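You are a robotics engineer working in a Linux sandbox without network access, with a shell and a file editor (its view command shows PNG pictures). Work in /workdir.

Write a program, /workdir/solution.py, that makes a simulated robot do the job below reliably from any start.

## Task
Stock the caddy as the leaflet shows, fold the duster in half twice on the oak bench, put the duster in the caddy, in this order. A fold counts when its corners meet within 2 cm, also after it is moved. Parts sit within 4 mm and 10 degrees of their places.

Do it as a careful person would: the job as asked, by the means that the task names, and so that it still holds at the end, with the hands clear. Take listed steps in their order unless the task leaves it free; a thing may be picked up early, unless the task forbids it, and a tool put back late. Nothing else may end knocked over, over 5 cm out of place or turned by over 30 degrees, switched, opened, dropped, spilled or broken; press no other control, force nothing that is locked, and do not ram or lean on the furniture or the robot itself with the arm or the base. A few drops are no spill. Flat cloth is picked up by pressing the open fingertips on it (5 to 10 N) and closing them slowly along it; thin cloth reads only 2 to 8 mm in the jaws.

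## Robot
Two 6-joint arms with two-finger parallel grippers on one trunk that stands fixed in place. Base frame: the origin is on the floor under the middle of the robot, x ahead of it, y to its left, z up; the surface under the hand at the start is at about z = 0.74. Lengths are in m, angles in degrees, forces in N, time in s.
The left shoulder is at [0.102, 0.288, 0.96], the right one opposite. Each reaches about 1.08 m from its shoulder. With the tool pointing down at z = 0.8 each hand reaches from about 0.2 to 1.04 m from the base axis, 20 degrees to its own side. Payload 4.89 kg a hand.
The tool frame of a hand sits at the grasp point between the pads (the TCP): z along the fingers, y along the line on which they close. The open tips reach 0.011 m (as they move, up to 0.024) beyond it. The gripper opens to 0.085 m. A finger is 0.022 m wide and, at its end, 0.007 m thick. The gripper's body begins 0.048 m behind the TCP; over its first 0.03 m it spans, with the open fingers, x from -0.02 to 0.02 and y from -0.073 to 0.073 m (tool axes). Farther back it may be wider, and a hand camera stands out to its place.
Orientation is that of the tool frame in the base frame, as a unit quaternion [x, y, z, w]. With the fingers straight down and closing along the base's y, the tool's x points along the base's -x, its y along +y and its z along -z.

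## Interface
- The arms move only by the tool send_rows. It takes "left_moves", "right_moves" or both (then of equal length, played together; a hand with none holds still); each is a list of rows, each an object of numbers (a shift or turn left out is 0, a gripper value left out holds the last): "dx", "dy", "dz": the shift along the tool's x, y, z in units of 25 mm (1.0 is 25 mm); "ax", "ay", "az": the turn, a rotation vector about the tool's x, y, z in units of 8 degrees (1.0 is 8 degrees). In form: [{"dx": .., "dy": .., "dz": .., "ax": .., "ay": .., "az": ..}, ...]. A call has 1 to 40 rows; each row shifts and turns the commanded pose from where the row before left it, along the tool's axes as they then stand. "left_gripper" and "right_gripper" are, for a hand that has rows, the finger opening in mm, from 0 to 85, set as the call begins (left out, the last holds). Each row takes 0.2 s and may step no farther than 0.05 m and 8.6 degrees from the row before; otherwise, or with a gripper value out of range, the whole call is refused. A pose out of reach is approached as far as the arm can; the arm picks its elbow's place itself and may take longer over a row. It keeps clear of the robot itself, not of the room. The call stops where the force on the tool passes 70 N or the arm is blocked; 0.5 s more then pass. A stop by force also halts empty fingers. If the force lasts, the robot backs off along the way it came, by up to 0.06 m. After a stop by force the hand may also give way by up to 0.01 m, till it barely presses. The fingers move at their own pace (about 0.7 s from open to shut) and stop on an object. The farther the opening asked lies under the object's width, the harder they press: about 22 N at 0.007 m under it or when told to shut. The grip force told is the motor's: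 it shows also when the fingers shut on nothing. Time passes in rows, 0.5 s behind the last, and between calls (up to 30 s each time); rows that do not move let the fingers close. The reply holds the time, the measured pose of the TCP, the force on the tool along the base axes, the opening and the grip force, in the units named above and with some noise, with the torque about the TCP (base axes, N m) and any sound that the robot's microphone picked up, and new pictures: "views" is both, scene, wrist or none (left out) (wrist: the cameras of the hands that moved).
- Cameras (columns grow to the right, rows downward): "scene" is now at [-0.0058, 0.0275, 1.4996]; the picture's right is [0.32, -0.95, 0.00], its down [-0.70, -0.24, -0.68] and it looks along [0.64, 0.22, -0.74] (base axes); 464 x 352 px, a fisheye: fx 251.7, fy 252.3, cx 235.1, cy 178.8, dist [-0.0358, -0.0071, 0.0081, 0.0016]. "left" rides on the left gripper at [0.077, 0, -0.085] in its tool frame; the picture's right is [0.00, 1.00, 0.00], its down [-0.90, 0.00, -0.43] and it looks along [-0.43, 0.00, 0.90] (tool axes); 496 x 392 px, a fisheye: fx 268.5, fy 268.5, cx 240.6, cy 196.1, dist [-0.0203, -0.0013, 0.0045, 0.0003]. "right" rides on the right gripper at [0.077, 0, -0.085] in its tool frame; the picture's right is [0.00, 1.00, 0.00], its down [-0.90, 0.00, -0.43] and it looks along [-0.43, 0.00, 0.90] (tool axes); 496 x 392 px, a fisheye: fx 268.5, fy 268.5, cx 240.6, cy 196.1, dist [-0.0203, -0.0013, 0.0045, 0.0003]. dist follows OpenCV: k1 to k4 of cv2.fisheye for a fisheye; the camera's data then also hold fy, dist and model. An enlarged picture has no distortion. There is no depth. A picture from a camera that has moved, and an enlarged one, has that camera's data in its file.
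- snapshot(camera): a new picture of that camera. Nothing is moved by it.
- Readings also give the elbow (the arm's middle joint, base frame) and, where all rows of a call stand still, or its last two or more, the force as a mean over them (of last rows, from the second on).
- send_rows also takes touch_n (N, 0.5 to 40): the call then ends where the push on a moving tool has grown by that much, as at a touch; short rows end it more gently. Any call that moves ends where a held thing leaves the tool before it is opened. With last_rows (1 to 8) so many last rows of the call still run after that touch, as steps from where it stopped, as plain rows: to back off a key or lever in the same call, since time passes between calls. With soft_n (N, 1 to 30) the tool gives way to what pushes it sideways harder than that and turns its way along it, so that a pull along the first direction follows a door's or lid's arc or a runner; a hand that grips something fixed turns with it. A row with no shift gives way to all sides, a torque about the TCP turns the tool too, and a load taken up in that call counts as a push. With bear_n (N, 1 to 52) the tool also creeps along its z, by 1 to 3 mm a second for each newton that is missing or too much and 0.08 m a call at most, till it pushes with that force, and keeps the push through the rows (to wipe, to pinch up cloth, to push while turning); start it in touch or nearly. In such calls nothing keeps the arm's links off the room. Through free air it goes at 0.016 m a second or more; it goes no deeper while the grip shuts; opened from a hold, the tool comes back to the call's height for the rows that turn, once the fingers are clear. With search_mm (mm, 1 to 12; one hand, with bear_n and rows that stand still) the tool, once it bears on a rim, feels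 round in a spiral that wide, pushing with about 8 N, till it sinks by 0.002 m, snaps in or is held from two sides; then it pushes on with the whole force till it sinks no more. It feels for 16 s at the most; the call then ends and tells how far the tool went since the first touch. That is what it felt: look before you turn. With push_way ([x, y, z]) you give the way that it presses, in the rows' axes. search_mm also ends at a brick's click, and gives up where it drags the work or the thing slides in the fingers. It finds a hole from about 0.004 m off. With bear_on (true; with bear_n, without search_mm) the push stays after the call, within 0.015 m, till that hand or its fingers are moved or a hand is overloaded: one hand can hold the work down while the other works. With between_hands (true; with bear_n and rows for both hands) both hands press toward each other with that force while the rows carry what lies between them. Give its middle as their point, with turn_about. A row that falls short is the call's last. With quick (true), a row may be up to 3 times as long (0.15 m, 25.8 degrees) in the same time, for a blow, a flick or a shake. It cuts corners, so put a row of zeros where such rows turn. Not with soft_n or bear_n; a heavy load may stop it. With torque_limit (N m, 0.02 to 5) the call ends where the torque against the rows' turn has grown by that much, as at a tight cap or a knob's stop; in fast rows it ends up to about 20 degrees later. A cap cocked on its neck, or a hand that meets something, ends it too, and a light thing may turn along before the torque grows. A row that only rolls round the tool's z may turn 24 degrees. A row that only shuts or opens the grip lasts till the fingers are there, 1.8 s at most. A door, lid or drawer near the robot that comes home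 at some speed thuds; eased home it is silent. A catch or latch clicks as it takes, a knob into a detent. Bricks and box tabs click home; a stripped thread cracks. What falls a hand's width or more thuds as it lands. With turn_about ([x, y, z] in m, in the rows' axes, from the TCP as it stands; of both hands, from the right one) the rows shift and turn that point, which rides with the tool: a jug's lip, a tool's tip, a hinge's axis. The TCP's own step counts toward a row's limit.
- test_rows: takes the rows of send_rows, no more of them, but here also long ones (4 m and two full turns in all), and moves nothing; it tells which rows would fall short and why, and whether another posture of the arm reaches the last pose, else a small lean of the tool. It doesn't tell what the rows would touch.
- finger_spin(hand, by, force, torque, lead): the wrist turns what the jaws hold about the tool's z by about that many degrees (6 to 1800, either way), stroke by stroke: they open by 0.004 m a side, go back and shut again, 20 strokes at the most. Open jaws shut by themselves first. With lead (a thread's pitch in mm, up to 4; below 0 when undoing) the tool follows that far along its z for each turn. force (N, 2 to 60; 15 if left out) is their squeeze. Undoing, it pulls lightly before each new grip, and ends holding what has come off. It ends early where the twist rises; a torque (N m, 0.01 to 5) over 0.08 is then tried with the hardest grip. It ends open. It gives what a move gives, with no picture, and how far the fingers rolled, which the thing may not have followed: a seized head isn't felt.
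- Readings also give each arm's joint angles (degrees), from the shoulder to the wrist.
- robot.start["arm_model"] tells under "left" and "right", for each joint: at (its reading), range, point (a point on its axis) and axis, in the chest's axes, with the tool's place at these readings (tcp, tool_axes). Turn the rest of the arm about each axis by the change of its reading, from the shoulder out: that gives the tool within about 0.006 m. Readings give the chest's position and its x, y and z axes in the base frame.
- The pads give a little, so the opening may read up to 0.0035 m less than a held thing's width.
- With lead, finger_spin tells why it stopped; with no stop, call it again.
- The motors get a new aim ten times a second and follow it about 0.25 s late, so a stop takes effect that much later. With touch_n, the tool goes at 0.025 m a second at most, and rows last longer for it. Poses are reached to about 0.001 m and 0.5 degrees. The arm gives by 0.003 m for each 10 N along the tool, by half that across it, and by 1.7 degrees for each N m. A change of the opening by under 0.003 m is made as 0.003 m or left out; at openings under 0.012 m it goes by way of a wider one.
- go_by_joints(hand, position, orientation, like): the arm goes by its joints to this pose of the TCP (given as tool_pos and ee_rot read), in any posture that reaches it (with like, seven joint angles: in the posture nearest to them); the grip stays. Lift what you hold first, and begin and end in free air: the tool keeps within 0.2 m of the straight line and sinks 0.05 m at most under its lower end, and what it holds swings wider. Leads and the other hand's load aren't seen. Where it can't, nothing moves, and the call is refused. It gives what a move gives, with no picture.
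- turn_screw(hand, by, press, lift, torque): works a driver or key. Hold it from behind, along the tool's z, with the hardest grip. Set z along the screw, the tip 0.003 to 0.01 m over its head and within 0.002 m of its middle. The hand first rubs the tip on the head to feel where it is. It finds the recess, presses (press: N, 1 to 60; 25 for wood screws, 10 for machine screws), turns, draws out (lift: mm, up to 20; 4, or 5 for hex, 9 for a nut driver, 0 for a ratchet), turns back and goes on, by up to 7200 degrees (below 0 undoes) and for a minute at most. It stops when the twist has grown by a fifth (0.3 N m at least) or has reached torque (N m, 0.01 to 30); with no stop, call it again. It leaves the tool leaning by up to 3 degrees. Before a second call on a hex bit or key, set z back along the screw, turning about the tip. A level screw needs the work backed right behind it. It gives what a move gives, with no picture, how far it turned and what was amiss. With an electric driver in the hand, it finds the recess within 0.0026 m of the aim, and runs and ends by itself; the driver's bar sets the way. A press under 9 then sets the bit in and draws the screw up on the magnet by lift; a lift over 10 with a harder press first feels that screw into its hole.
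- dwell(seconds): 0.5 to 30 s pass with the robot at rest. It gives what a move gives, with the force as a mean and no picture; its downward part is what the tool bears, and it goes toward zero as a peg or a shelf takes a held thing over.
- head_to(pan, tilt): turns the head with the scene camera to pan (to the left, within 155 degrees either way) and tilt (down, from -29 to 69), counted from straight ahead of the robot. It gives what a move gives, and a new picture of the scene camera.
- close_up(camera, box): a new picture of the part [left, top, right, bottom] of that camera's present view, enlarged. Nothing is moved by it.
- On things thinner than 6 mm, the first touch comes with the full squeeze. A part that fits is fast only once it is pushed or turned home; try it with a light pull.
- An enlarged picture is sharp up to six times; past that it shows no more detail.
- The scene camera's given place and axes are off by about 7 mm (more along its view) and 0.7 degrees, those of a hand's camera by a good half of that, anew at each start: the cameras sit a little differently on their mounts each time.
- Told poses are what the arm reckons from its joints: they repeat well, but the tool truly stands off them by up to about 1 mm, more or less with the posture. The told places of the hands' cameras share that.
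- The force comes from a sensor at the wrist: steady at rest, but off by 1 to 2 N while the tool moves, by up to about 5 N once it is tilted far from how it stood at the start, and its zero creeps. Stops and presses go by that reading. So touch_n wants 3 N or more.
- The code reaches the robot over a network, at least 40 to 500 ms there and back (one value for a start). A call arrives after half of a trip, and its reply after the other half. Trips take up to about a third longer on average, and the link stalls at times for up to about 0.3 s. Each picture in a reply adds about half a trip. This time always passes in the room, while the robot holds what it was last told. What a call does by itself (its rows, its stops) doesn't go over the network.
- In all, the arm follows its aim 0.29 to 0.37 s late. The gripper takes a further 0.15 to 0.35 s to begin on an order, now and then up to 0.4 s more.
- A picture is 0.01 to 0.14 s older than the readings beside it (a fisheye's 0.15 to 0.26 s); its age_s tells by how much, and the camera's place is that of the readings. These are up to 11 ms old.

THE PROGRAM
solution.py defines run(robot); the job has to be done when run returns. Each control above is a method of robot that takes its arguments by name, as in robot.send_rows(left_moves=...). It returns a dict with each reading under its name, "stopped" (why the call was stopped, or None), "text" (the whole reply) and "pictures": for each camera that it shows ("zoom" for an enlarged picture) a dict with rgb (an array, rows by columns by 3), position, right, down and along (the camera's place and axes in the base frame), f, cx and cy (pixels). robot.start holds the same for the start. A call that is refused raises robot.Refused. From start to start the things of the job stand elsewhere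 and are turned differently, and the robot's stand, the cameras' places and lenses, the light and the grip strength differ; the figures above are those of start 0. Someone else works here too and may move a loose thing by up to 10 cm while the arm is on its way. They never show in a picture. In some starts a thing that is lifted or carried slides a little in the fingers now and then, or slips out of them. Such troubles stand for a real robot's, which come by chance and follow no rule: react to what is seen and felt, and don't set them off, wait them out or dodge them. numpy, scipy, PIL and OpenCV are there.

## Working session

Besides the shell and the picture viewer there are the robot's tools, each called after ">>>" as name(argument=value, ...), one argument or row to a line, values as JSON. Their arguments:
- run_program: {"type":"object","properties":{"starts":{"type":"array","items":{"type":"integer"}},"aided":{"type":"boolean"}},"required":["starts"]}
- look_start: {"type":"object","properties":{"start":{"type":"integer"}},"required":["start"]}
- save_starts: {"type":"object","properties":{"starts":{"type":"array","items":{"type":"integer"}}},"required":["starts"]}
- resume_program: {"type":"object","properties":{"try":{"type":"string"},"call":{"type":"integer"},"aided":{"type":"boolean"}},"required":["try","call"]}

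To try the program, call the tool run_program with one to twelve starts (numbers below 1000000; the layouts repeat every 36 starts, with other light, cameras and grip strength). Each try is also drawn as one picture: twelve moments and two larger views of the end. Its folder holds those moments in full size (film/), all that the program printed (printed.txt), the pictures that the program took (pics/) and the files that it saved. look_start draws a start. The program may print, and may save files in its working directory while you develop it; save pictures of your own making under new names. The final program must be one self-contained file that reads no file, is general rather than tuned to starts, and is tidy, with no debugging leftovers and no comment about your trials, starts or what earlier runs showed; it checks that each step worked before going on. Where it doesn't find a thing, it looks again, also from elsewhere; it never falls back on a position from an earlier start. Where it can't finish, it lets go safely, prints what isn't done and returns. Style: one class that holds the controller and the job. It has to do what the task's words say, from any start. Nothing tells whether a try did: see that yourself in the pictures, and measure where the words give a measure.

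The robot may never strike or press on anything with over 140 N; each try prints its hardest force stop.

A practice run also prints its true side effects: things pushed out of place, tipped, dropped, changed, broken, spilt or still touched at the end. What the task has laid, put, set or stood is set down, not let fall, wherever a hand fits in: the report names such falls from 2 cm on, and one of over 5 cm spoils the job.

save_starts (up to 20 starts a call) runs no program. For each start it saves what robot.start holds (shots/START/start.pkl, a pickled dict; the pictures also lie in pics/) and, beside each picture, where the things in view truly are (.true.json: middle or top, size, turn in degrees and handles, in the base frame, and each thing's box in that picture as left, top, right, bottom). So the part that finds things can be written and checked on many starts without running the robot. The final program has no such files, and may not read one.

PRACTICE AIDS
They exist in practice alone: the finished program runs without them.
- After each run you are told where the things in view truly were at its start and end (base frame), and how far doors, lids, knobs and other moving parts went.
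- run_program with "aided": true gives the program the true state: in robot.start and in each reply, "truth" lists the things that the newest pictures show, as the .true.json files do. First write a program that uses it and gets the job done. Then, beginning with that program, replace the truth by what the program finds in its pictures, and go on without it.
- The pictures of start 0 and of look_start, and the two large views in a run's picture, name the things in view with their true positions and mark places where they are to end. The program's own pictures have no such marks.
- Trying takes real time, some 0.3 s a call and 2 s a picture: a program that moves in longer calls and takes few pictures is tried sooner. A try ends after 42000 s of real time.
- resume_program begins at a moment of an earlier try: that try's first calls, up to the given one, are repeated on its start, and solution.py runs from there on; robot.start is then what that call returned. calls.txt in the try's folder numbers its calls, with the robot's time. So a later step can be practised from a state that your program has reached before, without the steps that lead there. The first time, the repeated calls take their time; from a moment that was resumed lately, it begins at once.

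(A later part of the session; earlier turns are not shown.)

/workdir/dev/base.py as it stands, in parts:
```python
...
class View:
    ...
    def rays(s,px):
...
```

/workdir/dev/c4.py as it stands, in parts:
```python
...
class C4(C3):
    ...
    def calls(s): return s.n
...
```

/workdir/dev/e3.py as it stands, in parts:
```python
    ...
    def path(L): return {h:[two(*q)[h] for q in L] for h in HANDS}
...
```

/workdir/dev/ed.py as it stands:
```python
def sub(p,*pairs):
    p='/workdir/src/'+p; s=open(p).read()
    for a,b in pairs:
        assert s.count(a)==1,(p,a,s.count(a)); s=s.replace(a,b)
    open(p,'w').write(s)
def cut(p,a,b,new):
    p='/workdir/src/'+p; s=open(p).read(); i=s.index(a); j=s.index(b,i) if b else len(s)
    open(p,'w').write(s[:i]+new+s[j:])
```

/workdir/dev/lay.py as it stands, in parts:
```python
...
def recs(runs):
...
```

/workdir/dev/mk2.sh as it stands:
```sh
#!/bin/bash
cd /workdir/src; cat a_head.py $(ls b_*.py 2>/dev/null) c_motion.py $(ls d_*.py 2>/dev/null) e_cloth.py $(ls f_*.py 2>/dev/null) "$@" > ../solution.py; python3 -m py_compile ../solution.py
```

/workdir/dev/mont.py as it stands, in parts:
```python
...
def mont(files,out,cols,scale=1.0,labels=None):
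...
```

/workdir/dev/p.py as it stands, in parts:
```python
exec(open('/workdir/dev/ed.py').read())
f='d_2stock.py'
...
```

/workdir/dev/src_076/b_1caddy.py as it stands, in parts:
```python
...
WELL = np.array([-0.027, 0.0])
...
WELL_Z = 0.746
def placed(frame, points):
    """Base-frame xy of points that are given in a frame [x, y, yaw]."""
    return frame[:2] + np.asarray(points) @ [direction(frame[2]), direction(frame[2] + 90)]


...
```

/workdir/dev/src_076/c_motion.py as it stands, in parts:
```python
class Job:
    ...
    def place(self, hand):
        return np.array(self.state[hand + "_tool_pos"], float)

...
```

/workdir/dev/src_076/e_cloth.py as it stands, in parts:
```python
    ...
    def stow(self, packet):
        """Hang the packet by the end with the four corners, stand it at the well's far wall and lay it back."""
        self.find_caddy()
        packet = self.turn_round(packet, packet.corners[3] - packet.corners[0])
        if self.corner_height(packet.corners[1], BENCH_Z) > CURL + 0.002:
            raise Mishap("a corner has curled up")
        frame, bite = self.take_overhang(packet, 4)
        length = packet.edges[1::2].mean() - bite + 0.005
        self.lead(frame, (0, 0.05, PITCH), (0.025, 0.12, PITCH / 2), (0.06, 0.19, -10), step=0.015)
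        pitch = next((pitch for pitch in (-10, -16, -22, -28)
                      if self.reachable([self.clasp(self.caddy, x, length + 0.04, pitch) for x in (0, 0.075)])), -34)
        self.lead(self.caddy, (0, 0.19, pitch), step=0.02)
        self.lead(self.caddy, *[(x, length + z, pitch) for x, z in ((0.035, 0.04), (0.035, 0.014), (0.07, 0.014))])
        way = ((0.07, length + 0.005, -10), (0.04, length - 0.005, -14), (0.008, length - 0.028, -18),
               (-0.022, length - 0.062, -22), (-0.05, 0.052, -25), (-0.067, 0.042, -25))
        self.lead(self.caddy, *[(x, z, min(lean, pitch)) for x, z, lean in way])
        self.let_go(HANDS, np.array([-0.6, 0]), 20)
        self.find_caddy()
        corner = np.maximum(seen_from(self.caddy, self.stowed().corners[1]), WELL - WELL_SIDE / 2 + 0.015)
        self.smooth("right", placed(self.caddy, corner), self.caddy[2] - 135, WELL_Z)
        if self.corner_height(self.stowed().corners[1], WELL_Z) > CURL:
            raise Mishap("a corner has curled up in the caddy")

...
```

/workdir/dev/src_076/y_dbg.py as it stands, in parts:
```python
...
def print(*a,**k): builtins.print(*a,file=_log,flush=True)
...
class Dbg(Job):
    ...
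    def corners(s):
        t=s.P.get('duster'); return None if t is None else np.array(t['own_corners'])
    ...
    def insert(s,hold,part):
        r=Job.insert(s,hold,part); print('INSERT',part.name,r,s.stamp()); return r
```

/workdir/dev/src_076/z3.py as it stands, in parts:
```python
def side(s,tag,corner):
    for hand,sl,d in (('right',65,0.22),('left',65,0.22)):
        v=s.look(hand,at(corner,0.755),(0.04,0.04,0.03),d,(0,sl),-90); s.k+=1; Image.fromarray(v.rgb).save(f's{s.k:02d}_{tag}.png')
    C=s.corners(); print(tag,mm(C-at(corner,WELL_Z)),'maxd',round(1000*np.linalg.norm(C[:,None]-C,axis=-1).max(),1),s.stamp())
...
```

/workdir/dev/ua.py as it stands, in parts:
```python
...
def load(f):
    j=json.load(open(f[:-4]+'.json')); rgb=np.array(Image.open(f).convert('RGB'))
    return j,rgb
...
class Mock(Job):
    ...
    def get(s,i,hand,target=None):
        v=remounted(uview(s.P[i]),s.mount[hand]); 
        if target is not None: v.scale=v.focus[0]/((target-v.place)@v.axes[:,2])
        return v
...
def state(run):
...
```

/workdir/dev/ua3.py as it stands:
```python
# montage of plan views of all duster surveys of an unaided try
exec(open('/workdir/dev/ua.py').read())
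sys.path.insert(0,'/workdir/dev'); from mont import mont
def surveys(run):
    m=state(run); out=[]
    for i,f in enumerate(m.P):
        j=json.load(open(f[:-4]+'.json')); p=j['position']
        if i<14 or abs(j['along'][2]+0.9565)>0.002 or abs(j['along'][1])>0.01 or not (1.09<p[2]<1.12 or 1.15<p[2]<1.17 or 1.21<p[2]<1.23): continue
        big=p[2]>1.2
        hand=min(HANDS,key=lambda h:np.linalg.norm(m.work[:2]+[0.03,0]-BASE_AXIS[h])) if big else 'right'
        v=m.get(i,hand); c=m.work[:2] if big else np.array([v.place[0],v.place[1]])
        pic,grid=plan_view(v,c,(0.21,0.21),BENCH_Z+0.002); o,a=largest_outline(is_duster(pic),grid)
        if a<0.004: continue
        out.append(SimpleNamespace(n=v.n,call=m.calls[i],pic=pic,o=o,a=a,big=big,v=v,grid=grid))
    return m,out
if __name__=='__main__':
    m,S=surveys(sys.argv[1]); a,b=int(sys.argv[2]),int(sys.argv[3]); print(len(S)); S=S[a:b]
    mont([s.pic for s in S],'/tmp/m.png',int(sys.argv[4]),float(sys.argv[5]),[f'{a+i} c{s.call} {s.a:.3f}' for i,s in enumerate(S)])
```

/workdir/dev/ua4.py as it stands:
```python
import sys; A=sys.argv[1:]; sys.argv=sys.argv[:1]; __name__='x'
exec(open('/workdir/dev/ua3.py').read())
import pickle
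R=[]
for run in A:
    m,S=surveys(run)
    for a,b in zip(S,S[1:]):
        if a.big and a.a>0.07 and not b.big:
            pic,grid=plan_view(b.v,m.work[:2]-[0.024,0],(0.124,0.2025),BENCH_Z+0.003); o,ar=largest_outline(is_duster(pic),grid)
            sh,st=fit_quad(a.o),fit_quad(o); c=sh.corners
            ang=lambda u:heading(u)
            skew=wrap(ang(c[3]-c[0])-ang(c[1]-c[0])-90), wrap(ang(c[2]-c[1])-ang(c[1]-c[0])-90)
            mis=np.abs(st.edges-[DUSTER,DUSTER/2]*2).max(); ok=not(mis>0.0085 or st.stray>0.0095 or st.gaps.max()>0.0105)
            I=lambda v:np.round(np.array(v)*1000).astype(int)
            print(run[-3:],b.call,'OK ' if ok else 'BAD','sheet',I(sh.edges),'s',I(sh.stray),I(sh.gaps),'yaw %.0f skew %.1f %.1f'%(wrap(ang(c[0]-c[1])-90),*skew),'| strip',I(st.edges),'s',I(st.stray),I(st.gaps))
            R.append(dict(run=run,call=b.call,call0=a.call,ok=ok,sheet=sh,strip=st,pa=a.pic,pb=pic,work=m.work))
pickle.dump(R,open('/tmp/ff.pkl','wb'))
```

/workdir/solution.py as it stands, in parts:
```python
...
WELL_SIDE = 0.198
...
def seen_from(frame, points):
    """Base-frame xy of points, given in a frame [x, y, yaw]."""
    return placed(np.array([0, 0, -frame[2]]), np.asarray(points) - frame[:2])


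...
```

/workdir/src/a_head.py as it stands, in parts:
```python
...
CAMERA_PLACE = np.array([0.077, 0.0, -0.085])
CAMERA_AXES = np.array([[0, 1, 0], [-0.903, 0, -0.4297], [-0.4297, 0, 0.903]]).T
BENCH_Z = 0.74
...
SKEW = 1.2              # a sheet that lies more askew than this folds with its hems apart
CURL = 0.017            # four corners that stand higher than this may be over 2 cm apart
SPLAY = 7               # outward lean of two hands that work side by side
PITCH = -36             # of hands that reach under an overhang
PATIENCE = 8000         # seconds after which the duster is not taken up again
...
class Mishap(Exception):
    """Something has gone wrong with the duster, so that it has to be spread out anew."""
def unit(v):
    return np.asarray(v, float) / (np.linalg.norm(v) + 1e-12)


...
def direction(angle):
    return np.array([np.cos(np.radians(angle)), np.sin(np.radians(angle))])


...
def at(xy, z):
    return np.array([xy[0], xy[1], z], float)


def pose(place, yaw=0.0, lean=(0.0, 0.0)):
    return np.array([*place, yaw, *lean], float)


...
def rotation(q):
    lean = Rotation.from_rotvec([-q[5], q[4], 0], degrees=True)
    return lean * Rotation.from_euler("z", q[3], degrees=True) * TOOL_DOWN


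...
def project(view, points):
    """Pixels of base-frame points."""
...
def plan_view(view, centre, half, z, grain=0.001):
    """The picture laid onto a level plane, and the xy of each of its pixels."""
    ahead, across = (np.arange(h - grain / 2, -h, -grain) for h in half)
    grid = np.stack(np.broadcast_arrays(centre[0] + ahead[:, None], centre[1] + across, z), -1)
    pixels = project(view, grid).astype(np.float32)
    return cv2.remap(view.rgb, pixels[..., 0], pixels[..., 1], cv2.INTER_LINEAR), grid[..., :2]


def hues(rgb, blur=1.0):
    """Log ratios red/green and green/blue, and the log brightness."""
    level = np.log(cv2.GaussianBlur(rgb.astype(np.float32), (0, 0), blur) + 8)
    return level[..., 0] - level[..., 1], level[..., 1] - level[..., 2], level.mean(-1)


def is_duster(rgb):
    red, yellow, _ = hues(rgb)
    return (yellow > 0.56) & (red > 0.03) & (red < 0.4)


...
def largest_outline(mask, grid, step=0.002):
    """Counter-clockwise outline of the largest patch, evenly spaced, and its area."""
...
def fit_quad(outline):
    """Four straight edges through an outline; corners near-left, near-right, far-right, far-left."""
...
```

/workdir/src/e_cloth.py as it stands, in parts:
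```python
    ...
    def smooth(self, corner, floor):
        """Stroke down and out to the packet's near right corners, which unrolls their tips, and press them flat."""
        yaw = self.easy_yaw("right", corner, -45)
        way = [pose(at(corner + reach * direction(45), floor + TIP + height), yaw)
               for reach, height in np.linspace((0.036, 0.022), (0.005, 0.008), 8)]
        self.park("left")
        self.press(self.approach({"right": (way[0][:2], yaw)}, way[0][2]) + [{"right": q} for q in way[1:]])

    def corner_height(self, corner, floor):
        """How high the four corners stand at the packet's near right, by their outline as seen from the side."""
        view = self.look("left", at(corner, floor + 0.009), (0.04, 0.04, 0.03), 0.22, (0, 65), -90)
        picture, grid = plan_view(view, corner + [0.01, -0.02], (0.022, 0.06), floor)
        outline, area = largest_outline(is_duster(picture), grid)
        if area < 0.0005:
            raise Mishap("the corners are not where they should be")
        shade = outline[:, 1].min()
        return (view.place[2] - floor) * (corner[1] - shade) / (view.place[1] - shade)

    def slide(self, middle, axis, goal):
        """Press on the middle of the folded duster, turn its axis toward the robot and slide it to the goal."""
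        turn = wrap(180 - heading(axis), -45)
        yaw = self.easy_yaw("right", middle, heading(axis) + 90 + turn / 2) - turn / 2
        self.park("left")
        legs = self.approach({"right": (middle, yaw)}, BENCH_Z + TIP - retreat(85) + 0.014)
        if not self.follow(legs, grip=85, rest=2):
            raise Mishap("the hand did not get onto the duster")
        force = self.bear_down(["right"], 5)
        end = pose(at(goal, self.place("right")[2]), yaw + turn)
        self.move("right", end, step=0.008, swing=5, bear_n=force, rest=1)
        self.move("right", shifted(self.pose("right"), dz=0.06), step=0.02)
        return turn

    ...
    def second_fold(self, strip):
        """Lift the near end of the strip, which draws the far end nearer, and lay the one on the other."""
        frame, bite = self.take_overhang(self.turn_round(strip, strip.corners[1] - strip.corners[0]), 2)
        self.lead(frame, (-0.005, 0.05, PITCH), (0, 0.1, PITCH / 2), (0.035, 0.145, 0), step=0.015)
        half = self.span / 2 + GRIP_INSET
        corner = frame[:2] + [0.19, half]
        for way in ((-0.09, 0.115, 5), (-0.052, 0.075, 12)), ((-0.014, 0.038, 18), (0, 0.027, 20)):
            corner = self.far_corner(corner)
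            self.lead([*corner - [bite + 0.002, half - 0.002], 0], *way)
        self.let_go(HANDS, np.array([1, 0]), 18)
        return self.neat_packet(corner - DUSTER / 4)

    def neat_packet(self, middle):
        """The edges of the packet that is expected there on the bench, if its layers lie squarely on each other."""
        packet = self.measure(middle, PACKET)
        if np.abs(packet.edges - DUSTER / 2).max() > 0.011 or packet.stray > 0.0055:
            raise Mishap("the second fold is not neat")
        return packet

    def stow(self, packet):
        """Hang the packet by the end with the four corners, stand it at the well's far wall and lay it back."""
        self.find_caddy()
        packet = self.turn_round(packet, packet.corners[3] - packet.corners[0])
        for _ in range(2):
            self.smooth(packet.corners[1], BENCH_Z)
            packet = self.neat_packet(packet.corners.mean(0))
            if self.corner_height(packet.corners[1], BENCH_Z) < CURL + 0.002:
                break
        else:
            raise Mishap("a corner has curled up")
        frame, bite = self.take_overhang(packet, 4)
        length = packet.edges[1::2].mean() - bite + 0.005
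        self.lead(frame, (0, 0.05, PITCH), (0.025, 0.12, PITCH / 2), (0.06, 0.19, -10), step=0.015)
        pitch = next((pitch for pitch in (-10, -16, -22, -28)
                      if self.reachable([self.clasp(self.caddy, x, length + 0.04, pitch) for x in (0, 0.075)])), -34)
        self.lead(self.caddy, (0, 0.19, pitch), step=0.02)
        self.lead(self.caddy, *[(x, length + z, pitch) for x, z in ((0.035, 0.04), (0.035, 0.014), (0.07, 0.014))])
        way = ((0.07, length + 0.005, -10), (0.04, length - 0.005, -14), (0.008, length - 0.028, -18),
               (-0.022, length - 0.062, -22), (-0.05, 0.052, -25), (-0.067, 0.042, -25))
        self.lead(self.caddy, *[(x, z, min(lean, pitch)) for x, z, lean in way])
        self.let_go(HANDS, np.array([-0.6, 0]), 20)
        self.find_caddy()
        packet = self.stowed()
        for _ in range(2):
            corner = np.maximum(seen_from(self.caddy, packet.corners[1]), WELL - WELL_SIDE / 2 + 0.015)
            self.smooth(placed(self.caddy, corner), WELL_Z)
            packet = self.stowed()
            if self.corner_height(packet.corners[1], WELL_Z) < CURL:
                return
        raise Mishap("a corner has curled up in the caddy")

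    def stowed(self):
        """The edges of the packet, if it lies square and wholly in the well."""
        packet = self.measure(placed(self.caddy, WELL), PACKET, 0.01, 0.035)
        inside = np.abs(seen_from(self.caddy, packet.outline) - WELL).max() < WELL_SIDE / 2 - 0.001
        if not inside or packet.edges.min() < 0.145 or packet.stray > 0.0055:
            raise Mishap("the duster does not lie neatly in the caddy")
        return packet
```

```bash
cd /workdir; cat > dev/ua8.py <<'EOF'
# tip of the side silhouette in unaided runs
import sys; A=sys.argv[1:]; sys.argv=sys.argv[:1]; __name__='x'
exec(open('/workdir/dev/ua.py').read())
sys.path.insert(0,'/workdir/dev'); from mont import mont
ims,labs=[],[]
for run in A:
    m=state(run)
    for i,f in enumerate(m.P):
        j=json.load(open(f[:-4]+'.json'))
        if i>14 and j['along'][1]<-0.8 and j['position'][2]<0.9:
            v=m.get(i,'left'); pv=m.get(i-1,'right')
            well=abs(pv.place[1]-m.caddy[1])<0.03
            floor=WELL_Z if well else BENCH_Z
            c=placed(m.caddy,WELL) if well else np.array([pv.place[0],pv.place[1]])
            pic,grid=plan_view(pv,c,(0.115,0.115) if well else (0.15,0.15),BENCH_Z+(0.01 if well else 0.003))
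            q=fit_quad(largest_outline(is_duster(pic),grid)[0]); corner=q.corners[1]
            pic,grid=plan_view(v,corner+[0.012,-0.02],(0.026,0.06),floor); o,a=largest_outline(is_duster(pic),grid,0.001)
            out=''
            for k in (0.4,0.6,0.8):
                t=o[(o@[k,1]).argmin()]; sh=o[np.abs(o[:,0]-t[0]-0.001)<0.002,1].min(); fr=(corner[1]-sh)/(v.place[1]-sh)
                h=(v.place[2]-floor)*fr; x=t[0]+(v.place[0]-t[0])*fr
                x0=o[o[:,1]<corner[1]+0.015,0].min()
                out+=' | k%.1f dx %.0f (%.0f) h %.1f d %.1f'%(k,(x-corner[0])*1000,(x-x0)*1000,h*1000,np.hypot(x-corner[0],h)*1000)
                if k==0.6:
                    im=cv2.resize(pic,None,fx=3,fy=3); p=((grid[0,0]-t)*3000+1)[::-1]; cv2.circle(im,tuple(map(int,p)),4,(255,0,0),1)
                    p=((grid[0,0]-corner)*3000+1)[::-1]; cv2.circle(im,tuple(map(int,p)),3,(0,0,255),-1)
            print(run[-3:],m.calls[i],'W' if well else 'B',out)
            ims.append(im); labs.append(f'{run[-3:]} {"W" if well else "B"}')
mont(ims,'/tmp/m.png',6,0.7,labs)
EOF
python dev/ua8.py $(for s in 311 312 313 314 315 316 317 318 319 320 321 323; do echo 077_start$s; done) $(for s in 299 300 302 303 304 305 306 307 308 309 310; do echo 076_start$s; done)
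```

```text
311 1093 B  | k0.4 dx 8 (5) h 14.2 d 16.5 | k0.6 dx 8 (5) h 14.2 d 16.5 | k0.8 dx 8 (5) h 14.2 d 16.5
311 1138 W  | k0.4 dx 6 (3) h 15.7 d 16.7 | k0.6 dx 6 (3) h 15.7 d 16.7 | k0.8 dx 6 (3) h 15.7 d 16.7
312 1026 B  | k0.4 dx 15 (5) h 14.3 d 20.6 | k0.6 dx 13 (3) h 14.0 d 18.8 | k0.8 dx 13 (3) h 14.0 d 18.8
312 1071 W  | k0.4 dx 12 (10) h 14.6 d 19.1 | k0.6 dx 12 (10) h 14.6 d 19.1 | k0.8 dx 12 (10) h 14.6 d 19.1
313 612 B  | k0.4 dx 3 (2) h 4.3 d 5.1 | k0.6 dx 3 (2) h 4.3 d 5.1 | k0.8 dx 3 (2) h 4.3 d 5.1
313 657 W  | k0.4 dx 0 (2) h 7.6 d 7.6 | k0.6 dx -1 (1) h 7.6 d 7.6 | k0.8 dx -1 (1) h 7.6 d 7.6
314 562 B  | k0.4 dx 17 (16) h 10.3 d 20.1 | k0.6 dx 17 (16) h 10.3 d 20.1 | k0.8 dx 17 (16) h 10.3 d 20.1
314 607 W  | k0.4 dx 21 (20) h 15.5 d 26.4 | k0.6 dx 21 (20) h 15.5 d 26.4 | k0.8 dx 21 (20) h 15.5 d 26.4
315 780 B  | k0.4 dx 5 (2) h 4.6 d 6.6 | k0.6 dx 5 (2) h 4.6 d 6.6 | k0.8 dx 4 (2) h 4.6 d 6.2
315 821 W  | k0.4 dx 6 (4) h 5.5 d 7.9 | k0.6 dx 6 (4) h 5.5 d 7.9 | k0.8 dx 6 (4) h 5.5 d 7.9
316 558 B  | k0.4 dx 11 (12) h 10.6 d 15.5 | k0.6 dx 4 (4) h 9.2 d 10.0 | k0.8 dx 1 (2) h 8.5 d 8.5
316 603 W  | k0.4 dx 9 (11) h 10.7 d 14.1 | k0.6 dx 6 (7) h 10.0 d 11.4 | k0.8 dx 3 (4) h 9.2 d 9.6
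317 566 B  | k0.4 dx 3 (4) h 14.0 d 14.3 | k0.6 dx 3 (4) h 14.0 d 14.3 | k0.8 dx 3 (4) h 14.0 d 14.3
317 604 W  | k0.4 dx 1 (2) h 12.4 d 12.5 | k0.6 dx 1 (2) h 12.4 d 12.5 | k0.8 dx 1 (2) h 12.4 d 12.5
318 500 B  | k0.4 dx 4 (2) h 12.2 d 12.8 | k0.6 dx 4 (2) h 12.2 d 12.8 | k0.8 dx 4 (2) h 12.2 d 12.8
318 538 W  | k0.4 dx 5 (3) h 11.7 d 12.5 | k0.6 dx 5 (3) h 11.7 d 12.5 | k0.8 dx 5 (3) h 11.7 d 12.5
319 579 B  | k0.4 dx 28 (22) h 9.9 d 29.9 | k0.6 dx 8 (1) h 5.2 d 9.2 | k0.8 dx 8 (1) h 5.2 d 9.2
319 897 B  | k0.4 dx 11 (10) h 16.9 d 20.4 | k0.6 dx 11 (10) h 16.9 d 20.4 | k0.8 dx 2 (0) h 13.9 d 14.0
319 942 W  | k0.4 dx 9 (10) h 17.4 d 19.7 | k0.6 dx 9 (10) h 17.4 d 19.7 | k0.8 dx -0 (0) h 14.8 d 14.8
319 951 W  | k0.4 dx 9 (10) h 16.9 d 19.4 | k0.6 dx -0 (0) h 14.4 d 14.4 | k0.8 dx -0 (0) h 14.4 d 14.4
320 766 B  | k0.4 dx 3 (2) h 12.1 d 12.4 | k0.6 dx 3 (2) h 12.1 d 12.4 | k0.8 dx 3 (2) h 12.1 d 12.4
320 805 W  | k0.4 dx 6 (5) h 16.4 d 17.3 | k0.6 dx 6 (5) h 16.4 d 17.3 | k0.8 dx 6 (5) h 16.4 d 17.3
321 810 B  | k0.4 dx 9 (8) h 16.7 d 18.9 | k0.6 dx 9 (8) h 16.7 d 18.9 | k0.8 dx 9 (8) h 16.7 d 18.9
321 848 W  | k0.4 dx 7 (9) h 16.1 d 17.8 | k0.6 dx 7 (9) h 16.1 d 17.8 | k0.8 dx 7 (9) h 16.1 d 17.8
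323 749 B  | k0.4 dx 36 (18) h 0.8 d 36.4 | k0.6 dx 36 (18) h 0.8 d 36.4 | k0.8 dx 36 (17) h 0.8 d 35.7
323 794 W  | k0.4 dx 36 (20) h 1.7 d 36.2 | k0.6 dx 36 (20) h 1.7 d 36.2 | k0.8 dx 35 (19) h 1.7 d 35.4
299 700 B  | k0.4 dx 0 (1) h 5.6 d 5.6 | k0.6 dx 0 (1) h 5.6 d 5.6 | k0.8 dx -0 (0) h 5.6 d 5.6
299 1285 B  | k0.4 dx 6 (7) h 9.8 d 11.5 | k0.6 dx 6 (7) h 9.8 d 11.5 | k0.8 dx 6 (7) h 9.8 d 11.5
299 1597 B  | k0.4 dx 7 (2) h 11.8 d 13.9 | k0.6 dx 6 (0) h 11.6 d 13.0 | k0.8 dx 6 (0) h 11.6 d 13.0
299 1635 W  | k0.4 dx 4 (6) h 9.8 d 10.8 | k0.6 dx 4 (6) h 9.8 d 10.8 | k0.8 dx 4 (5) h 9.5 d 10.2
300 582 B  | k0.4 dx 6 (6) h 12.4 d 13.8 | k0.6 dx 5 (5) h 12.4 d 13.5 | k0.8 dx 5 (5) h 12.4 d 13.5
300 620 W  | k0.4 dx 4 (4) h 13.8 d 14.3 | k0.6 dx 4 (4) h 13.8 d 14.3 | k0.8 dx 4 (4) h 13.8 d 14.3
302 2146 B  | k0.4 dx 3 (4) h 19.2 d 19.5 | k0.6 dx 3 (4) h 19.2 d 19.5 | k0.8 dx 3 (4) h 19.2 d 19.5
302 2353 B  | k0.4 dx 5 (5) h 21.5 d 22.2 | k0.6 dx 5 (5) h 21.5 d 22.2 | k0.8 dx 5 (4) h 21.5 d 22.0
303 594 B  | k0.4 dx 33 (31) h 11.3 d 35.1 | k0.6 dx 8 (6) h 6.2 d 10.2 | k0.8 dx 8 (6) h 6.2 d 10.2
303 639 W  | k0.4 dx 7 (4) h 7.1 d 10.0 | k0.6 dx 7 (4) h 7.1 d 10.0 | k0.8 dx 7 (4) h 7.1 d 10.0
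304 687 B  | k0.4 dx 16 (15) h 3.0 d 16.4 | k0.6 dx 16 (15) h 3.0 d 16.4 | k0.8 dx 6 (4) h -0.2 d 6.0
304 726 W  | k0.4 dx 11 (10) h 8.5 d 14.1 | k0.6 dx 10 (8) h 8.5 d 13.0 | k0.8 dx 10 (8) h 8.5 d 13.0
305 860 B  | k0.4 dx 10 (7) h 15.4 d 18.1 | k0.6 dx 10 (7) h 15.4 d 18.1 | k0.8 dx 10 (7) h 15.4 d 18.1
305 905 W  | k0.4 dx 6 (5) h 15.6 d 16.6 | k0.6 dx 6 (5) h 15.6 d 16.6 | k0.8 dx 6 (5) h 15.6 d 16.6
306 494 B  | k0.4 dx 12 (10) h 6.7 d 13.7 | k0.6 dx 8 (7) h 6.3 d 10.3 | k0.8 dx 8 (7) h 6.3 d 10.3
306 532 W  | k0.4 dx 15 (14) h 8.8 d 17.2 | k0.6 dx 11 (11) h 8.3 d 13.9 | k0.8 dx 8 (7) h 7.1 d 10.4
307 560 B  | k0.4 dx 3 (1) h 10.7 d 11.2 | k0.6 dx 3 (1) h 10.7 d 11.2 | k0.8 dx 3 (1) h 10.7 d 11.2
307 598 W  | k0.4 dx 5 (2) h 8.4 d 9.8 | k0.6 dx 5 (2) h 8.4 d 9.8 | k0.8 dx 5 (2) h 8.4 d 9.8
308 2002 B  | k0.4 dx 4 (1) h 8.5 d 9.3 | k0.6 dx 4 (1) h 8.5 d 9.3 | k0.8 dx 3 (1) h 8.5 d 9.1
308 2040 W  | k0.4 dx 3 (0) h 9.5 d 9.8 | k0.6 dx 3 (0) h 9.5 d 9.8 | k0.8 dx 3 (0) h 9.5 d 9.8
309 539 B  | k0.4 dx 2 (1) h 13.2 d 13.4 | k0.6 dx 2 (0) h 13.2 d 13.3 | k0.8 dx 2 (0) h 13.2 d 13.3
309 1220 B  | k0.4 dx 2 (1) h 15.3 d 15.4 | k0.6 dx 2 (1) h 15.3 d 15.4 | k0.8 dx 2 (1) h 15.3 d 15.4
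309 1258 W  | k0.4 dx 8 (7) h 15.9 d 17.8 | k0.6 dx 6 (5) h 15.5 d 16.6 | k0.8 dx 6 (5) h 15.5 d 16.6
310 557 B  | k0.4 dx 16 (14) h 7.6 d 17.6 | k0.6 dx 8 (7) h 5.9 d 10.1 | k0.8 dx 8 (7) h 5.9 d 10.1
310 609 W  | k0.4 dx 18 (18) h 7.7 d 20.0 | k0.6 dx 2 (1) h 3.4 d 3.8 | k0.8 dx 1 (1) h 3.4 d 3.6
```

```bash
cd /workdir; python - <<'EOF'
import pickle,numpy as np
for s in (311,312,313,314,315,316,317,318,319,320,321,323):
    d=pickle.load(open(f'runs/077_start{s}/state.pkl','rb'))
    print(s,np.round(d['mount']['left']*1000,1),np.round(d['mount']['right']*1000,1),np.round(d['caddy'],4),round(d['edge'],4))
EOF
python dev/ua8.py 077_start323 077_start314 077_start311 077_start312 076_start310 076_start306 >/dev/null
```

```text
311 [-0.4  1.4  0.7 -3.8  4.8  2.9] [ 6.   3.6 -5.  -3.6  0.2 -0.5] [ 0.5477 -0.2764  0.1714] 0.3592
312 [-4.1 -0.3 -3.8 -0.4 -2.8 -0.4] [ 0.6  0.5  3.6 -5.9 -4.6 -1.6] [ 0.5477 -0.224  -0.0504] 0.3582
313 [ 1.5  3.2 -3.8  2.7 -7.6 -4.8] [ 2.  -1.5 -0.7 -3.1 -4.6 -2.9] [ 0.5474 -0.2741 -0.3316] 0.3579
314 [-1.7 -0.3  2.  -5.7  3.3  0.9] [ 1.5 -3.3  3.9 -2.8 -4.2 -0.2] [ 0.5479 -0.2747 -0.229 ] 0.3594
315 [-0.2 -0.9 -3.9  4.4 -4.  -0.7] [-3.7 -0.8  0.   2.8 10.   1.6] [ 0.648  -0.2753  0.1315] 0.4585
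316 [-0.6  0.4  4.  -4.3  5.3  4. ] [ 0.4  0.1  0.7 -2.5 -2.5  0.2] [ 0.6466 -0.2238 -0.2174] 0.4581
317 [ 2.1 -1.2  2.2  3.3  0.3  0.4] [ 0.6  0.2  2.5 -1.6  0.9  1.8] [ 0.5985 -0.3242 -0.0953] 0.409
318 [-1.7  1.4  1.2  3.7  3.7  3.4] [-2.1 -0.7 -4.1  2.9  3.3  2.5] [ 0.5478 -0.2245 -0.009 ] 0.3583
319 [-0.3  0.1 -1.6 -0.6  0.8  5. ] [ 0.8  4.7 -4.3  1.2 -0.3  0.1] [ 0.5494 -0.2782  0.3373] 0.3599
320 [ 1.9 -2.6 10.  -1.3 -6.2  1.6] [ 2.9 -0.9  0.7 -2.6  0.6 -0.5] [ 0.5992 -0.1764 -0.1252] 0.4097
321 [ 1.5  3.3  2.5  4.9 -3.5  0.2] [-0.5  2.2  1.5 -0.7  1.6 -1.8] [ 0.5477 -0.2752  0.1357] 0.3582
323 [ 5.3 -0.1 -2.9  0.7 -2.9  3.1] [ 2.  -1.3  0.8  2.2 -1.8 -0.8] [ 0.5475 -0.2742 -0.0691] 0.358
```

View /tmp/m.png

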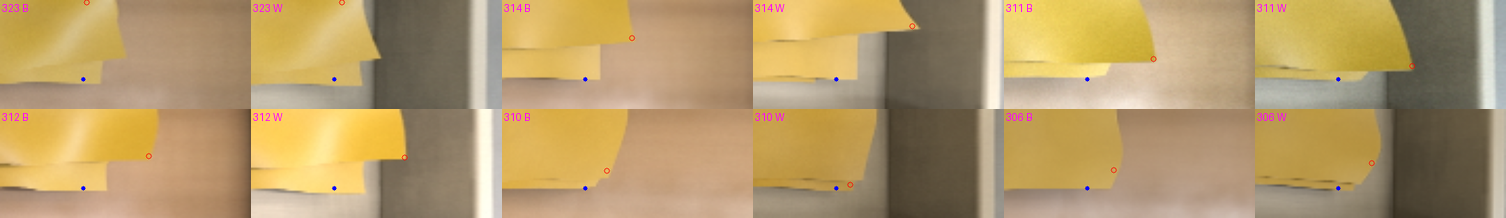

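```bash
cd /workdir; cat > /tmp/t.py <<'EOF'
exec(open('/workdir/dev/ua.py').read())
import pickle
D=[]
for run in [f'077_start{s}' for s in (311,312,313,314,315,316,317,318,319,320,321,323)]+[f'076_start{s}' for s in range(299,311)]:
    m=state(run)
    for i,f in enumerate(m.P):
        j=json.load(open(f[:-4]+'.json'))
        if i>14 and j['along'][1]<-0.8 and j['position'][2]<0.9:
            v=m.get(i,'left'); pv=m.get(i-1,'right')
            well=abs(pv.place[1]-m.caddy[1])<0.03; floor=WELL_Z if well else BENCH_Z
            c=placed(m.caddy,WELL) if well else np.array([pv.place[0],pv.place[1]])
            pic,grid=plan_view(pv,c,(0.115,0.115) if well else (0.15,0.15),BENCH_Z+(0.01 if well else 0.003))
            q=fit_quad(largest_outline(is_duster(pic),grid)[0]); corner=q.corners[1]
            D.append(dict(run=run,call=m.calls[i],well=well,floor=floor,corner=corner,v=v,q=q))
            pic,grid=plan_view(v,corner+[0.012,-0.02],(0.026,0.06),floor); r,y,_=hues(pic)
            own=grid-corner; cl=(own[...,0]>0.006)&(own[...,1]>0.004); bg=(own[...,0]<-0.007)|(own[...,1]<-0.058)
            print(run[-3:],'W' if well else 'B','cloth %.2f %.2f'%(np.percentile(y[cl],2),np.median(y[cl])),'bg %.2f %.2f'%(np.median(y[bg]),np.percentile(y[bg],99.5)),end=' | ' if not well else '\n')
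pickle.dump(D,open('/tmp/side.pkl','wb'))
EOF
python /tmp/t.py
```

```text
311 B cloth 0.45 0.64 bg 0.23 0.26 | 311 W cloth 0.41 0.62 bg 0.08 0.18
312 B cloth 0.39 0.65 bg 0.29 0.32 | 312 W cloth 0.41 0.65 bg 0.12 0.19
313 B cloth 0.65 0.83 bg 0.31 0.34 | 313 W cloth 0.62 0.76 bg 0.17 0.28
314 B cloth 0.48 0.60 bg 0.26 0.29 | 314 W cloth 0.46 0.59 bg 0.14 0.21
315 B cloth 0.53 0.75 bg 0.32 0.36 | 315 W cloth 0.54 0.66 bg 0.16 0.27
316 B cloth 0.67 0.72 bg 0.29 0.34 | 316 W cloth 0.64 0.70 bg 0.08 0.22
317 B cloth 0.55 0.63 bg 0.18 0.25 | 317 W cloth 0.55 0.64 bg 0.13 0.20
318 B cloth 0.64 0.70 bg 0.33 0.38 | 318 W cloth 0.60 0.67 bg 0.16 0.29
319 B cloth 0.32 0.54 bg 0.22 0.25 | 319 B cloth 0.44 0.57 bg 0.22 0.25 | 319 W cloth 0.45 0.57 bg 0.10 0.15
319 W cloth 0.43 0.56 bg 0.11 0.15
320 B cloth 0.61 0.76 bg 0.26 0.32 | 320 W cloth 0.56 0.66 bg 0.15 0.22
321 B cloth 0.67 0.75 bg 0.31 0.34 | 321 W cloth 0.68 0.76 bg 0.14 0.25
323 B cloth 0.37 0.71 bg 0.23 0.28 | 323 W cloth 0.40 0.70 bg 0.10 0.20
299 B cloth 0.40 0.63 bg 0.14 0.23 | 299 B cloth 0.56 0.70 bg 0.14 0.23 | 299 B cloth 0.44 0.73 bg 0.15 0.26 | 299 W cloth 0.55 0.69 bg 0.10 0.20
300 B cloth 0.55 0.70 bg 0.25 0.32 | 300 W cloth 0.56 0.73 bg 0.17 0.26
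301 B cloth 0.54 0.68 bg 0.11 0.22 | 302 B cloth 0.64 0.74 bg 0.23 0.32 | 302 B cloth 0.62 0.77 bg 0.23 0.31 | 303 B cloth 0.54 0.72 bg 0.18 0.30 | 303 W cloth 0.58 0.71 bg 0.19 0.29
304 B cloth 0.65 0.77 bg 0.21 0.29 | 304 W cloth 0.61 0.76 bg 0.15 0.25
305 B cloth 0.57 0.69 bg 0.24 0.34 | 305 W cloth 0.59 0.66 bg 0.17 0.26
306 B cloth 0.62 0.67 bg 0.15 0.27 | 306 W cloth 0.63 0.68 bg 0.23 0.28
307 B cloth 0.58 0.68 bg 0.22 0.32 | 307 W cloth 0.54 0.63 bg 0.15 0.25
308 B cloth 0.65 0.75 bg 0.21 0.30 | 308 W cloth 0.63 0.77 bg 0.19 0.27
309 B cloth 0.62 0.68 bg 0.22 0.32 | 309 B cloth 0.55 0.63 bg 0.22 0.32 | 309 W cloth 0.60 0.66 bg 0.14 0.23
310 B cloth 0.65 0.70 bg 0.21 0.29 | 310 W cloth 0.66 0.72 bg 0.20 0.29
```

```bash
cd /workdir; python dev/ua4.py $(for s in 311 312 313 314 315 316 317 318 319 320 321 323; do echo 077_start$s; done) | cut -c1-150; python - <<'EOF'
import sys; sys.argv=['x']; __name__='x'
exec(open('/workdir/dev/lay.py').read())
for R in recs(['073','069']):
    F=R['F1']; C=F['C'][R['order']]
    L=C[1]-C[0]; Rr=C[2]-C[3]
    if max(abs(L[0]),abs(Rr[0]))>=5 and max(np.abs(np.r_[L,Rr]))<20: print(R['name'][-3:],'T-B left',np.round(L).astype(int),'right',np.round(Rr).astype(int),'edges',F['edges'])
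EOF
```

```text
311 482 BAD sheet [312 312 305 318] s 9 [7 5 2 1] yaw 6 skew -1.4 -0.3 | strip [325 157 314 159] s 11 [12  4  2  4]
311 783 BAD sheet [316 292 316 268] s 6 [6 7 8 1] yaw -3 skew -0.1 0.0 | strip [323 160 316 159] s 8 [ 4 12  2  2]
311 1034 OK  sheet [311 278 314 293] s 7 [7 2 2 7] yaw 4 skew 0.7 0.2 | strip [317 157 314 157] s 4 [4 2 1 1]
312 609 BAD sheet [317 285 311 284] s 7 [2 5 6 2] yaw -5 skew 0.6 1.8 | strip [324 157 315 158] s 5 [3 6 1 1]
312 961 OK  sheet [312 278 309 285] s 10 [7 6 3 5] yaw 2 skew 0.8 1.6 | strip [321 155 310 160] s 6 [7 7 0 2]
313 548 OK  sheet [317 280 306 288] s 7 [6 3 4 2] yaw 0 skew -2.3 -0.0 | strip [319 154 313 162] s 6 [7 3 2 1]
314 504 OK  sheet [312 284 314 286] s 5 [5 5 2 0] yaw -1 skew 0.4 -0.0 | strip [319 156 319 161] s 7 [8 4 3 5]
315 579 BAD sheet [318 283 313 282] s 5 [3 4 1 1] yaw 2 skew -1.6 -0.7 | strip [327 158 315 159] s 9 [ 3 12  1  2]
315 717 OK  sheet [319 278 310 276] s 15 [7 5 5 0] yaw 4 skew 1.4 3.0 | strip [323 157 310 161] s 6 [7 5 2 3]
316 501 OK  sheet [314 308 316 308] s 5 [4 5 2 3] yaw -1 skew -0.5 -1.0 | strip [320 158 315 159] s 4 [5 5 2 2]
317 510 OK  sheet [317 281 305 284] s 12 [4 6 3 0] yaw 0 skew -1.7 0.8 | strip [323 157 310 158] s 7 [ 4 10  4  2]
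318 444 OK  sheet [318 289 310 279] s 7 [ 5 10  2  1] yaw -8 skew 0.3 1.9 | strip [317 159 315 159] s 5 [3 5 2 0]
319 523 OK  sheet [313 284 303 278] s 5 [7 5 0 1] yaw -5 skew -0.5 1.4 | strip [315 158 311 160] s 5 [7 6 3 1]
319 841 OK  sheet [310 280 309 284] s 6 [3 5 4 3] yaw -1 skew 1.1 1.3 | strip [320 158 312 158] s 5 [6 6 2 2]
320 469 BAD sheet [312 319 315 311] s 4 [3 3 6 6] yaw 1 skew 0.1 -0.5 | strip [325 158 319 161] s 10 [ 3 11  3  0]
320 699 OK  sheet [312 283 312 285] s 6 [6 7 3 0] yaw 0 skew -0.9 -1.0 | strip [322 158 313 160] s 6 [6 8 0 2]
321 541 BAD sheet [314 306 314 313] s 7 [4 9 2 1] yaw -1 skew 0.8 0.8 | strip [325 159 315 160] s 6 [9 9 1 6]
321 746 OK  sheet [314 281 309 285] s 7 [ 3  4  1 10] yaw -2 skew 0.0 1.0 | strip [316 157 311 159] s 5 [5 4 1 1]
323 693 OK  sheet [313 286 313 285] s 10 [8 3 4 3] yaw 0 skew -0.3 -0.2 | strip [317 157 313 159] s 5 [5 3 1 1]
279 T-B left [1 0 4] right [-9  9  8] edges [322.2 156.1 314.4 161.3]
282 T-B left [-5 -2  2] right [-3  0  8] edges [314.8 159.3 321.3 160.6]
285 T-B left [-1  5  0] right [-9 10 11] edges [320.8 162.2 313.3 149.9]
286 T-B left [0 6 5] right [-6 11 -1] edges [327.5 156.9 308.  159. ]
266 T-B left [-5 -7  0] right [-1 -5  6] edges [322.6 157.8 313.5 158.6]
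272 T-B left [-7 -9  1] right [-4 -5  6] edges [322.6 158.9 317.2 158.3]
```

```bash
cd /workdir; cp -r src dev/src_077; cat > /tmp/e.py <<'EOF'
exec(open('/workdir/dev/ed.py').read())
sub('a_head.py',("CURL = 0.017            # four corners that stand higher than this may be over 2 cm apart\n",
"MEET = 0.02             # corners that are no farther apart than this count as meeting\n"))
cut('e_cloth.py','    def corner_height(','    def slide(','''    def corner_spread(self, corner, floor):
        """How far the top corner at the packet's near right is from the foot of the stack.

        Seen from the side it juts out of the outline, and the sight lines of two such views cross at it.
        """
        shades, slopes = [], []
        for slant in (65, 42):
            view = self.look("left", at(corner, floor + 0.009), (0.04, 0.04, 0.03), 0.22, (0, slant), -90)
            picture, grid = plan_view(view, corner + [0.01, -0.03], (0.028, 0.045), floor)
            yellow = hues(picture)[1]
            outline, area = largest_outline(yellow > np.median(yellow[-6:]) + 0.16, grid, 0.001)
            if area < 0.0002:
                raise Mishap("the corners are not where they should be")
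            if not shades:
                tip, foot = outline[(outline @ [0.6, 1]).argmin(), 0], outline[:, 0].min()
            shades.append(outline[np.abs(outline[:, 0] - tip - 0.001) < 0.002, 1].min(initial=corner[1]))
            slopes.append((view.place[1] - shades[-1]) / (view.place[2] - floor))
        height = (shades[1] - shades[0]) / (slopes[0] - slopes[1])
        return np.linalg.norm([tip - foot, shades[0] + slopes[0] * height - corner[1], height])

    def check_corners(self, packet, floor, margin=0.0):
        spread = self.corner_spread(packet.corners[1], floor)
        if spread > MEET - margin:
            raise Mishap(f"the corners are about {spread * 1000:.0f} mm apart")

''')
sub('e_cloth.py',
('''        for _ in range(2):
            self.smooth(packet.corners[1], BENCH_Z)
            packet = self.neat_packet(packet.corners.mean(0))
            if self.corner_height(packet.corners[1], BENCH_Z) < CURL + 0.002:
                break
        else:
            raise Mishap("a corner has curled up")
''','''        self.smooth(packet.corners[1], BENCH_Z)
        packet = self.neat_packet(packet.corners.mean(0))
        self.check_corners(packet, BENCH_Z)
'''),
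('''        packet = self.stowed()
        for _ in range(2):
            corner = np.maximum(seen_from(self.caddy, packet.corners[1]), WELL - WELL_SIDE / 2 + 0.015)
            self.smooth(placed(self.caddy, corner), WELL_Z)
            packet = self.stowed()
            if self.corner_height(packet.corners[1], WELL_Z) < CURL:
                return
        raise Mishap("a corner has curled up in the caddy")
''','''        corner = np.maximum(seen_from(self.caddy, self.stowed().corners[1]), WELL - WELL_SIDE / 2 + 0.015)
        self.smooth(placed(self.caddy, corner), WELL_Z)
        self.check_corners(self.stowed(), WELL_Z, 0.0015 if self.state["time_s"] < PATIENCE / 2 else 0)
'''),
("corner - [bite + 0.002, half - 0.002]","corner - [bite + 0.001, half - 0.0045]"))
EOF
python /tmp/e.py; bash dev/mk2.sh; awk 'length>120' solution.py; grep -n "CURL" solution.py
cat > /tmp/t.py <<'EOF'
# geometry test: draw four layers for both views; and first view on real pictures
import sys,pickle; sys.path.insert(0,'/workdir')
from solution import *
class T(Job):
    def __init__(s,tips): s.tips=tips
    def look(s,hand,target,half,distance,slant,yaw):
        goal=pose(target,yaw,slant+8.5*direction(yaw)); R=rotation(goal); goal[:3]-=R.apply(CAMERA_PLACE+distance*unit([-0.15,0,1]))
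        v=SimpleNamespace(dist=None,place=goal[:3]+R.apply(CAMERA_PLACE),axes=R.as_matrix()@CAMERA_AXES,focus=np.array([1000.,1000]),centre=np.array([250.,0.]))
        v.centre=v.centre+[250,250]-project(v,target); im=np.zeros((500,500,3),np.uint8)+np.uint8([190,160,130])
        for i,t in enumerate(s.tips):
            t=np.array(t)/1000+[0.45,0,0.741]; z=0.741+0.002*i
            P=[t,[t[0]+0.04,t[1],(t[2]+z)/2],[t[0]+0.04,t[1]+0.03,z],[t[0],t[1]+0.03,z]]
            cv2.fillPoly(im,[np.int32(project(v,np.array(P))*16)],(210,175,50),shift=4)
        v.rgb=im; s.z=goal[2]; return v
for tips in ([[3,0,0],[3,0,2],[0,2,4],[4,8,18]],[[0,16,0],[4,0,0],[2,2,3],[21,3,15]],[[0,0,0],[1,0,2],[2,1,5],[2,2,9]],[[11,2,0],[12,1,1],[0,0,5],[12,0,8]],[[0,0,0],[3,0,3],[5,1,8],[9,5,17]],[[0,4,0],[0,4,2],[2,0,4],[3,0,12]]):
    t=T(tips); c=np.array(tips,float)
    print('%.1f true %.1f'%(t.corner_spread(np.array([0.45,0]),0.74)*1000,np.linalg.norm(c[:,None]-c,axis=-1).max()),round(t.z,3))
for d in pickle.load(open('/tmp/side.pkl','rb')):
    if not d['run'].startswith('077') or not d['well']: continue
    v,corner,floor=d['v'],d['corner'],d['floor']
    picture,grid=plan_view(v,corner+[0.01,-0.03],(0.028,0.045),floor); y=hues(picture)[1]
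    o,a=largest_outline(y>np.median(y[-6:])+0.16,grid,0.001); tip=o[(o@[0.6,1]).argmin(),0]
    sh=o[np.abs(o[:,0]-tip-0.001)<0.002,1].min(); sl=(v.place[1]-sh)/(v.place[2]-floor)
    print(d['run'][-3:],'dx %.0f h %.1f area %.4f'%((tip-o[:,0].min())*1000,(corner[1]-sh)/sl*1000,a))
EOF
python /tmp/t.py
```

```text
21.5 true 19.7 0.884
29.5 true 28.9 0.884
10.1 true 9.4 0.884
7.0 true 12.7 0.884
22.3 true 19.9 0.884
13.4 true 13.0 0.884
311 dx 6 h 16.1 area 0.0017
312 dx 17 h 15.0 area 0.0016
313 dx 1 h 8.1 area 0.0010
314 dx 25 h 16.5 area 0.0013
315 dx 5 h 9.9 area 0.0013
316 dx 6 h 10.0 area 0.0015
317 dx 2 h 13.1 area 0.0017
318 dx 5 h 12.1 area 0.0014
319 dx 1 h 15.5 area 0.0021
319 dx 0 h 15.1 area 0.0021
320 dx 6 h 17.1 area 0.0016
321 dx 11 h 16.5 area 0.0018
323 dx 13 h 10.1 area 0.0012
```

```bash
cd /workdir; cat > /tmp/e.py <<'EOF'
exec(open('/workdir/dev/ed.py').read())
sub('e_cloth.py',
("        shades, slopes = [], []\n","        shades, rays = [], []\n"),
('''            shades.append(outline[np.abs(outline[:, 0] - tip - 0.001) < 0.002, 1].min(initial=corner[1]))
            slopes.append((view.place[1] - shades[-1]) / (view.place[2] - floor))
        height = (shades[1] - shades[0]) / (slopes[0] - slopes[1])
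        return np.linalg.norm([tip - foot, shades[0] + slopes[0] * height - corner[1], height])
''','''            beside = np.abs(outline[:, 0] - tip - 0.001) < 0.002
            shades.append(np.array([tip, outline[beside, 1].min(initial=corner[1]), floor]))
            rays.append((view.place - shades[-1]) / (view.place[2] - floor))
        height = (shades[1] - shades[0])[1] / (rays[0] - rays[1])[1]
        return np.linalg.norm(shades[0] + rays[0] * height - [foot, corner[1], floor + 0.001])
'''))
EOF
python /tmp/e.py; bash dev/mk2.sh; awk 'length>120' solution.py; python /tmp/t.py | head -6; sed -n '/def corner_spread/,/def slide/p;/def second_fold/,/def stowed/p' src/e_cloth.py; cp solution.py dev/solution_078.py
```

```text
20.4 true 19.7 0.884
25.7 true 28.9 0.884
9.0 true 9.4 0.884
6.0 true 12.7 0.884
20.4 true 19.9 0.884
12.3 true 13.0 0.884
    def corner_spread(self, corner, floor):
        """How far the top corner at the packet's near right is from the foot of the stack.

        Seen from the side it juts out of the outline, and the sight lines of two such views cross at it.
        """
        shades, rays = [], []
        for slant in (65, 42):
            view = self.look("left", at(corner, floor + 0.009), (0.04, 0.04, 0.03), 0.22, (0, slant), -90)
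            picture, grid = plan_view(view, corner + [0.01, -0.03], (0.028, 0.045), floor)
            yellow = hues(picture)[1]
            outline, area = largest_outline(yellow > np.median(yellow[-6:]) + 0.16, grid, 0.001)
            if area < 0.0002:
                raise Mishap("the corners are not where they should be")
            if not shades:
                tip, foot = outline[(outline @ [0.6, 1]).argmin(), 0], outline[:, 0].min()
            beside = np.abs(outline[:, 0] - tip - 0.001) < 0.002
            shades.append(np.array([tip, outline[beside, 1].min(initial=corner[1]), floor]))
            rays.append((view.place - shades[-1]) / (view.place[2] - floor))
        height = (shades[1] - shades[0])[1] / (rays[0] - rays[1])[1]
        return np.linalg.norm(shades[0] + rays[0] * height - [foot, corner[1], floor + 0.001])

    def check_corners(self, packet, floor, margin=0.0):
        spread = self.corner_spread(packet.corners[1], floor)
        if spread > MEET - margin:
            raise Mishap(f"the corners are about {spread * 1000:.0f} mm apart")

    def slide(self, middle, axis, goal):
    def second_fold(self, strip):
        """Lift the near end of the strip, which draws the far end nearer, and lay the one on the other."""
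        frame, bite = self.take_overhang(self.turn_round(strip, strip.corners[1] - strip.corners[0]), 2)
        self.lead(frame, (-0.005, 0.05, PITCH), (0, 0.1, PITCH / 2), (0.035, 0.145, 0), step=0.015)
        half = self.span / 2 + GRIP_INSET
        corner = frame[:2] + [0.19, half]
        for way in ((-0.09, 0.115, 5), (-0.052, 0.075, 12)), ((-0.014, 0.038, 18), (0, 0.027, 20)):
            corner = self.far_corner(corner)
            self.lead([*corner - [bite + 0.001, half - 0.0045], 0], *way)
        self.let_go(HANDS, np.array([1, 0]), 18)
        return self.neat_packet(corner - DUSTER / 4)

    def neat_packet(self, middle):
        """The edges of the packet that is expected there on the bench, if its layers lie squarely on each other."""
        packet = self.measure(middle, PACKET)
        if np.abs(packet.edges - DUSTER / 2).max() > 0.011 or packet.stray > 0.0055:
            raise Mishap("the second fold is not neat")
        return packet

    def stow(self, packet):
        """Hang the packet by the end with the four corners, stand it at the well's far wall and lay it back."""
        self.find_caddy()
        packet = self.turn_round(packet, packet.corners[3] - packet.corners[0])
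        self.smooth(packet.corners[1], BENCH_Z)
        packet = self.neat_packet(packet.corners.mean(0))
        self.check_corners(packet, BENCH_Z)
        frame, bite = self.take_overhang(packet, 4)
        length = packet.edges[1::2].mean() - bite + 0.005
        self.lead(frame, (0, 0.05, PITCH), (0.025, 0.12, PITCH / 2), (0.06, 0.19, -10), step=0.015)
        pitch = next((pitch for pitch in (-10, -16, -22, -28)
                      if self.reachable([self.clasp(self.caddy, x, length + 0.04, pitch) for x in (0, 0.075)])), -34)
        self.lead(self.caddy, (0, 0.19, pitch), step=0.02)
        self.lead(self.caddy, *[(x, length + z, pitch) for x, z in ((0.035, 0.04), (0.035, 0.014), (0.07, 0.014))])
        way = ((0.07, length + 0.005, -10), (0.04, length - 0.005, -14), (0.008, length - 0.028, -18),
               (-0.022, length - 0.062, -22), (-0.05, 0.052, -25), (-0.067, 0.042, -25))
        self.lead(self.caddy, *[(x, z, min(lean, pitch)) for x, z, lean in way])
        self.let_go(HANDS, np.array([-0.6, 0]), 20)
        self.find_caddy()
        corner = np.maximum(seen_from(self.caddy, self.stowed().corners[1]), WELL - WELL_SIDE / 2 + 0.015)
        self.smooth(placed(self.caddy, corner), WELL_Z)
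        self.check_corners(self.stowed(), WELL_Z, 0.0015 if self.state["time_s"] < PATIENCE / 2 else 0)

    def stowed(self):
```

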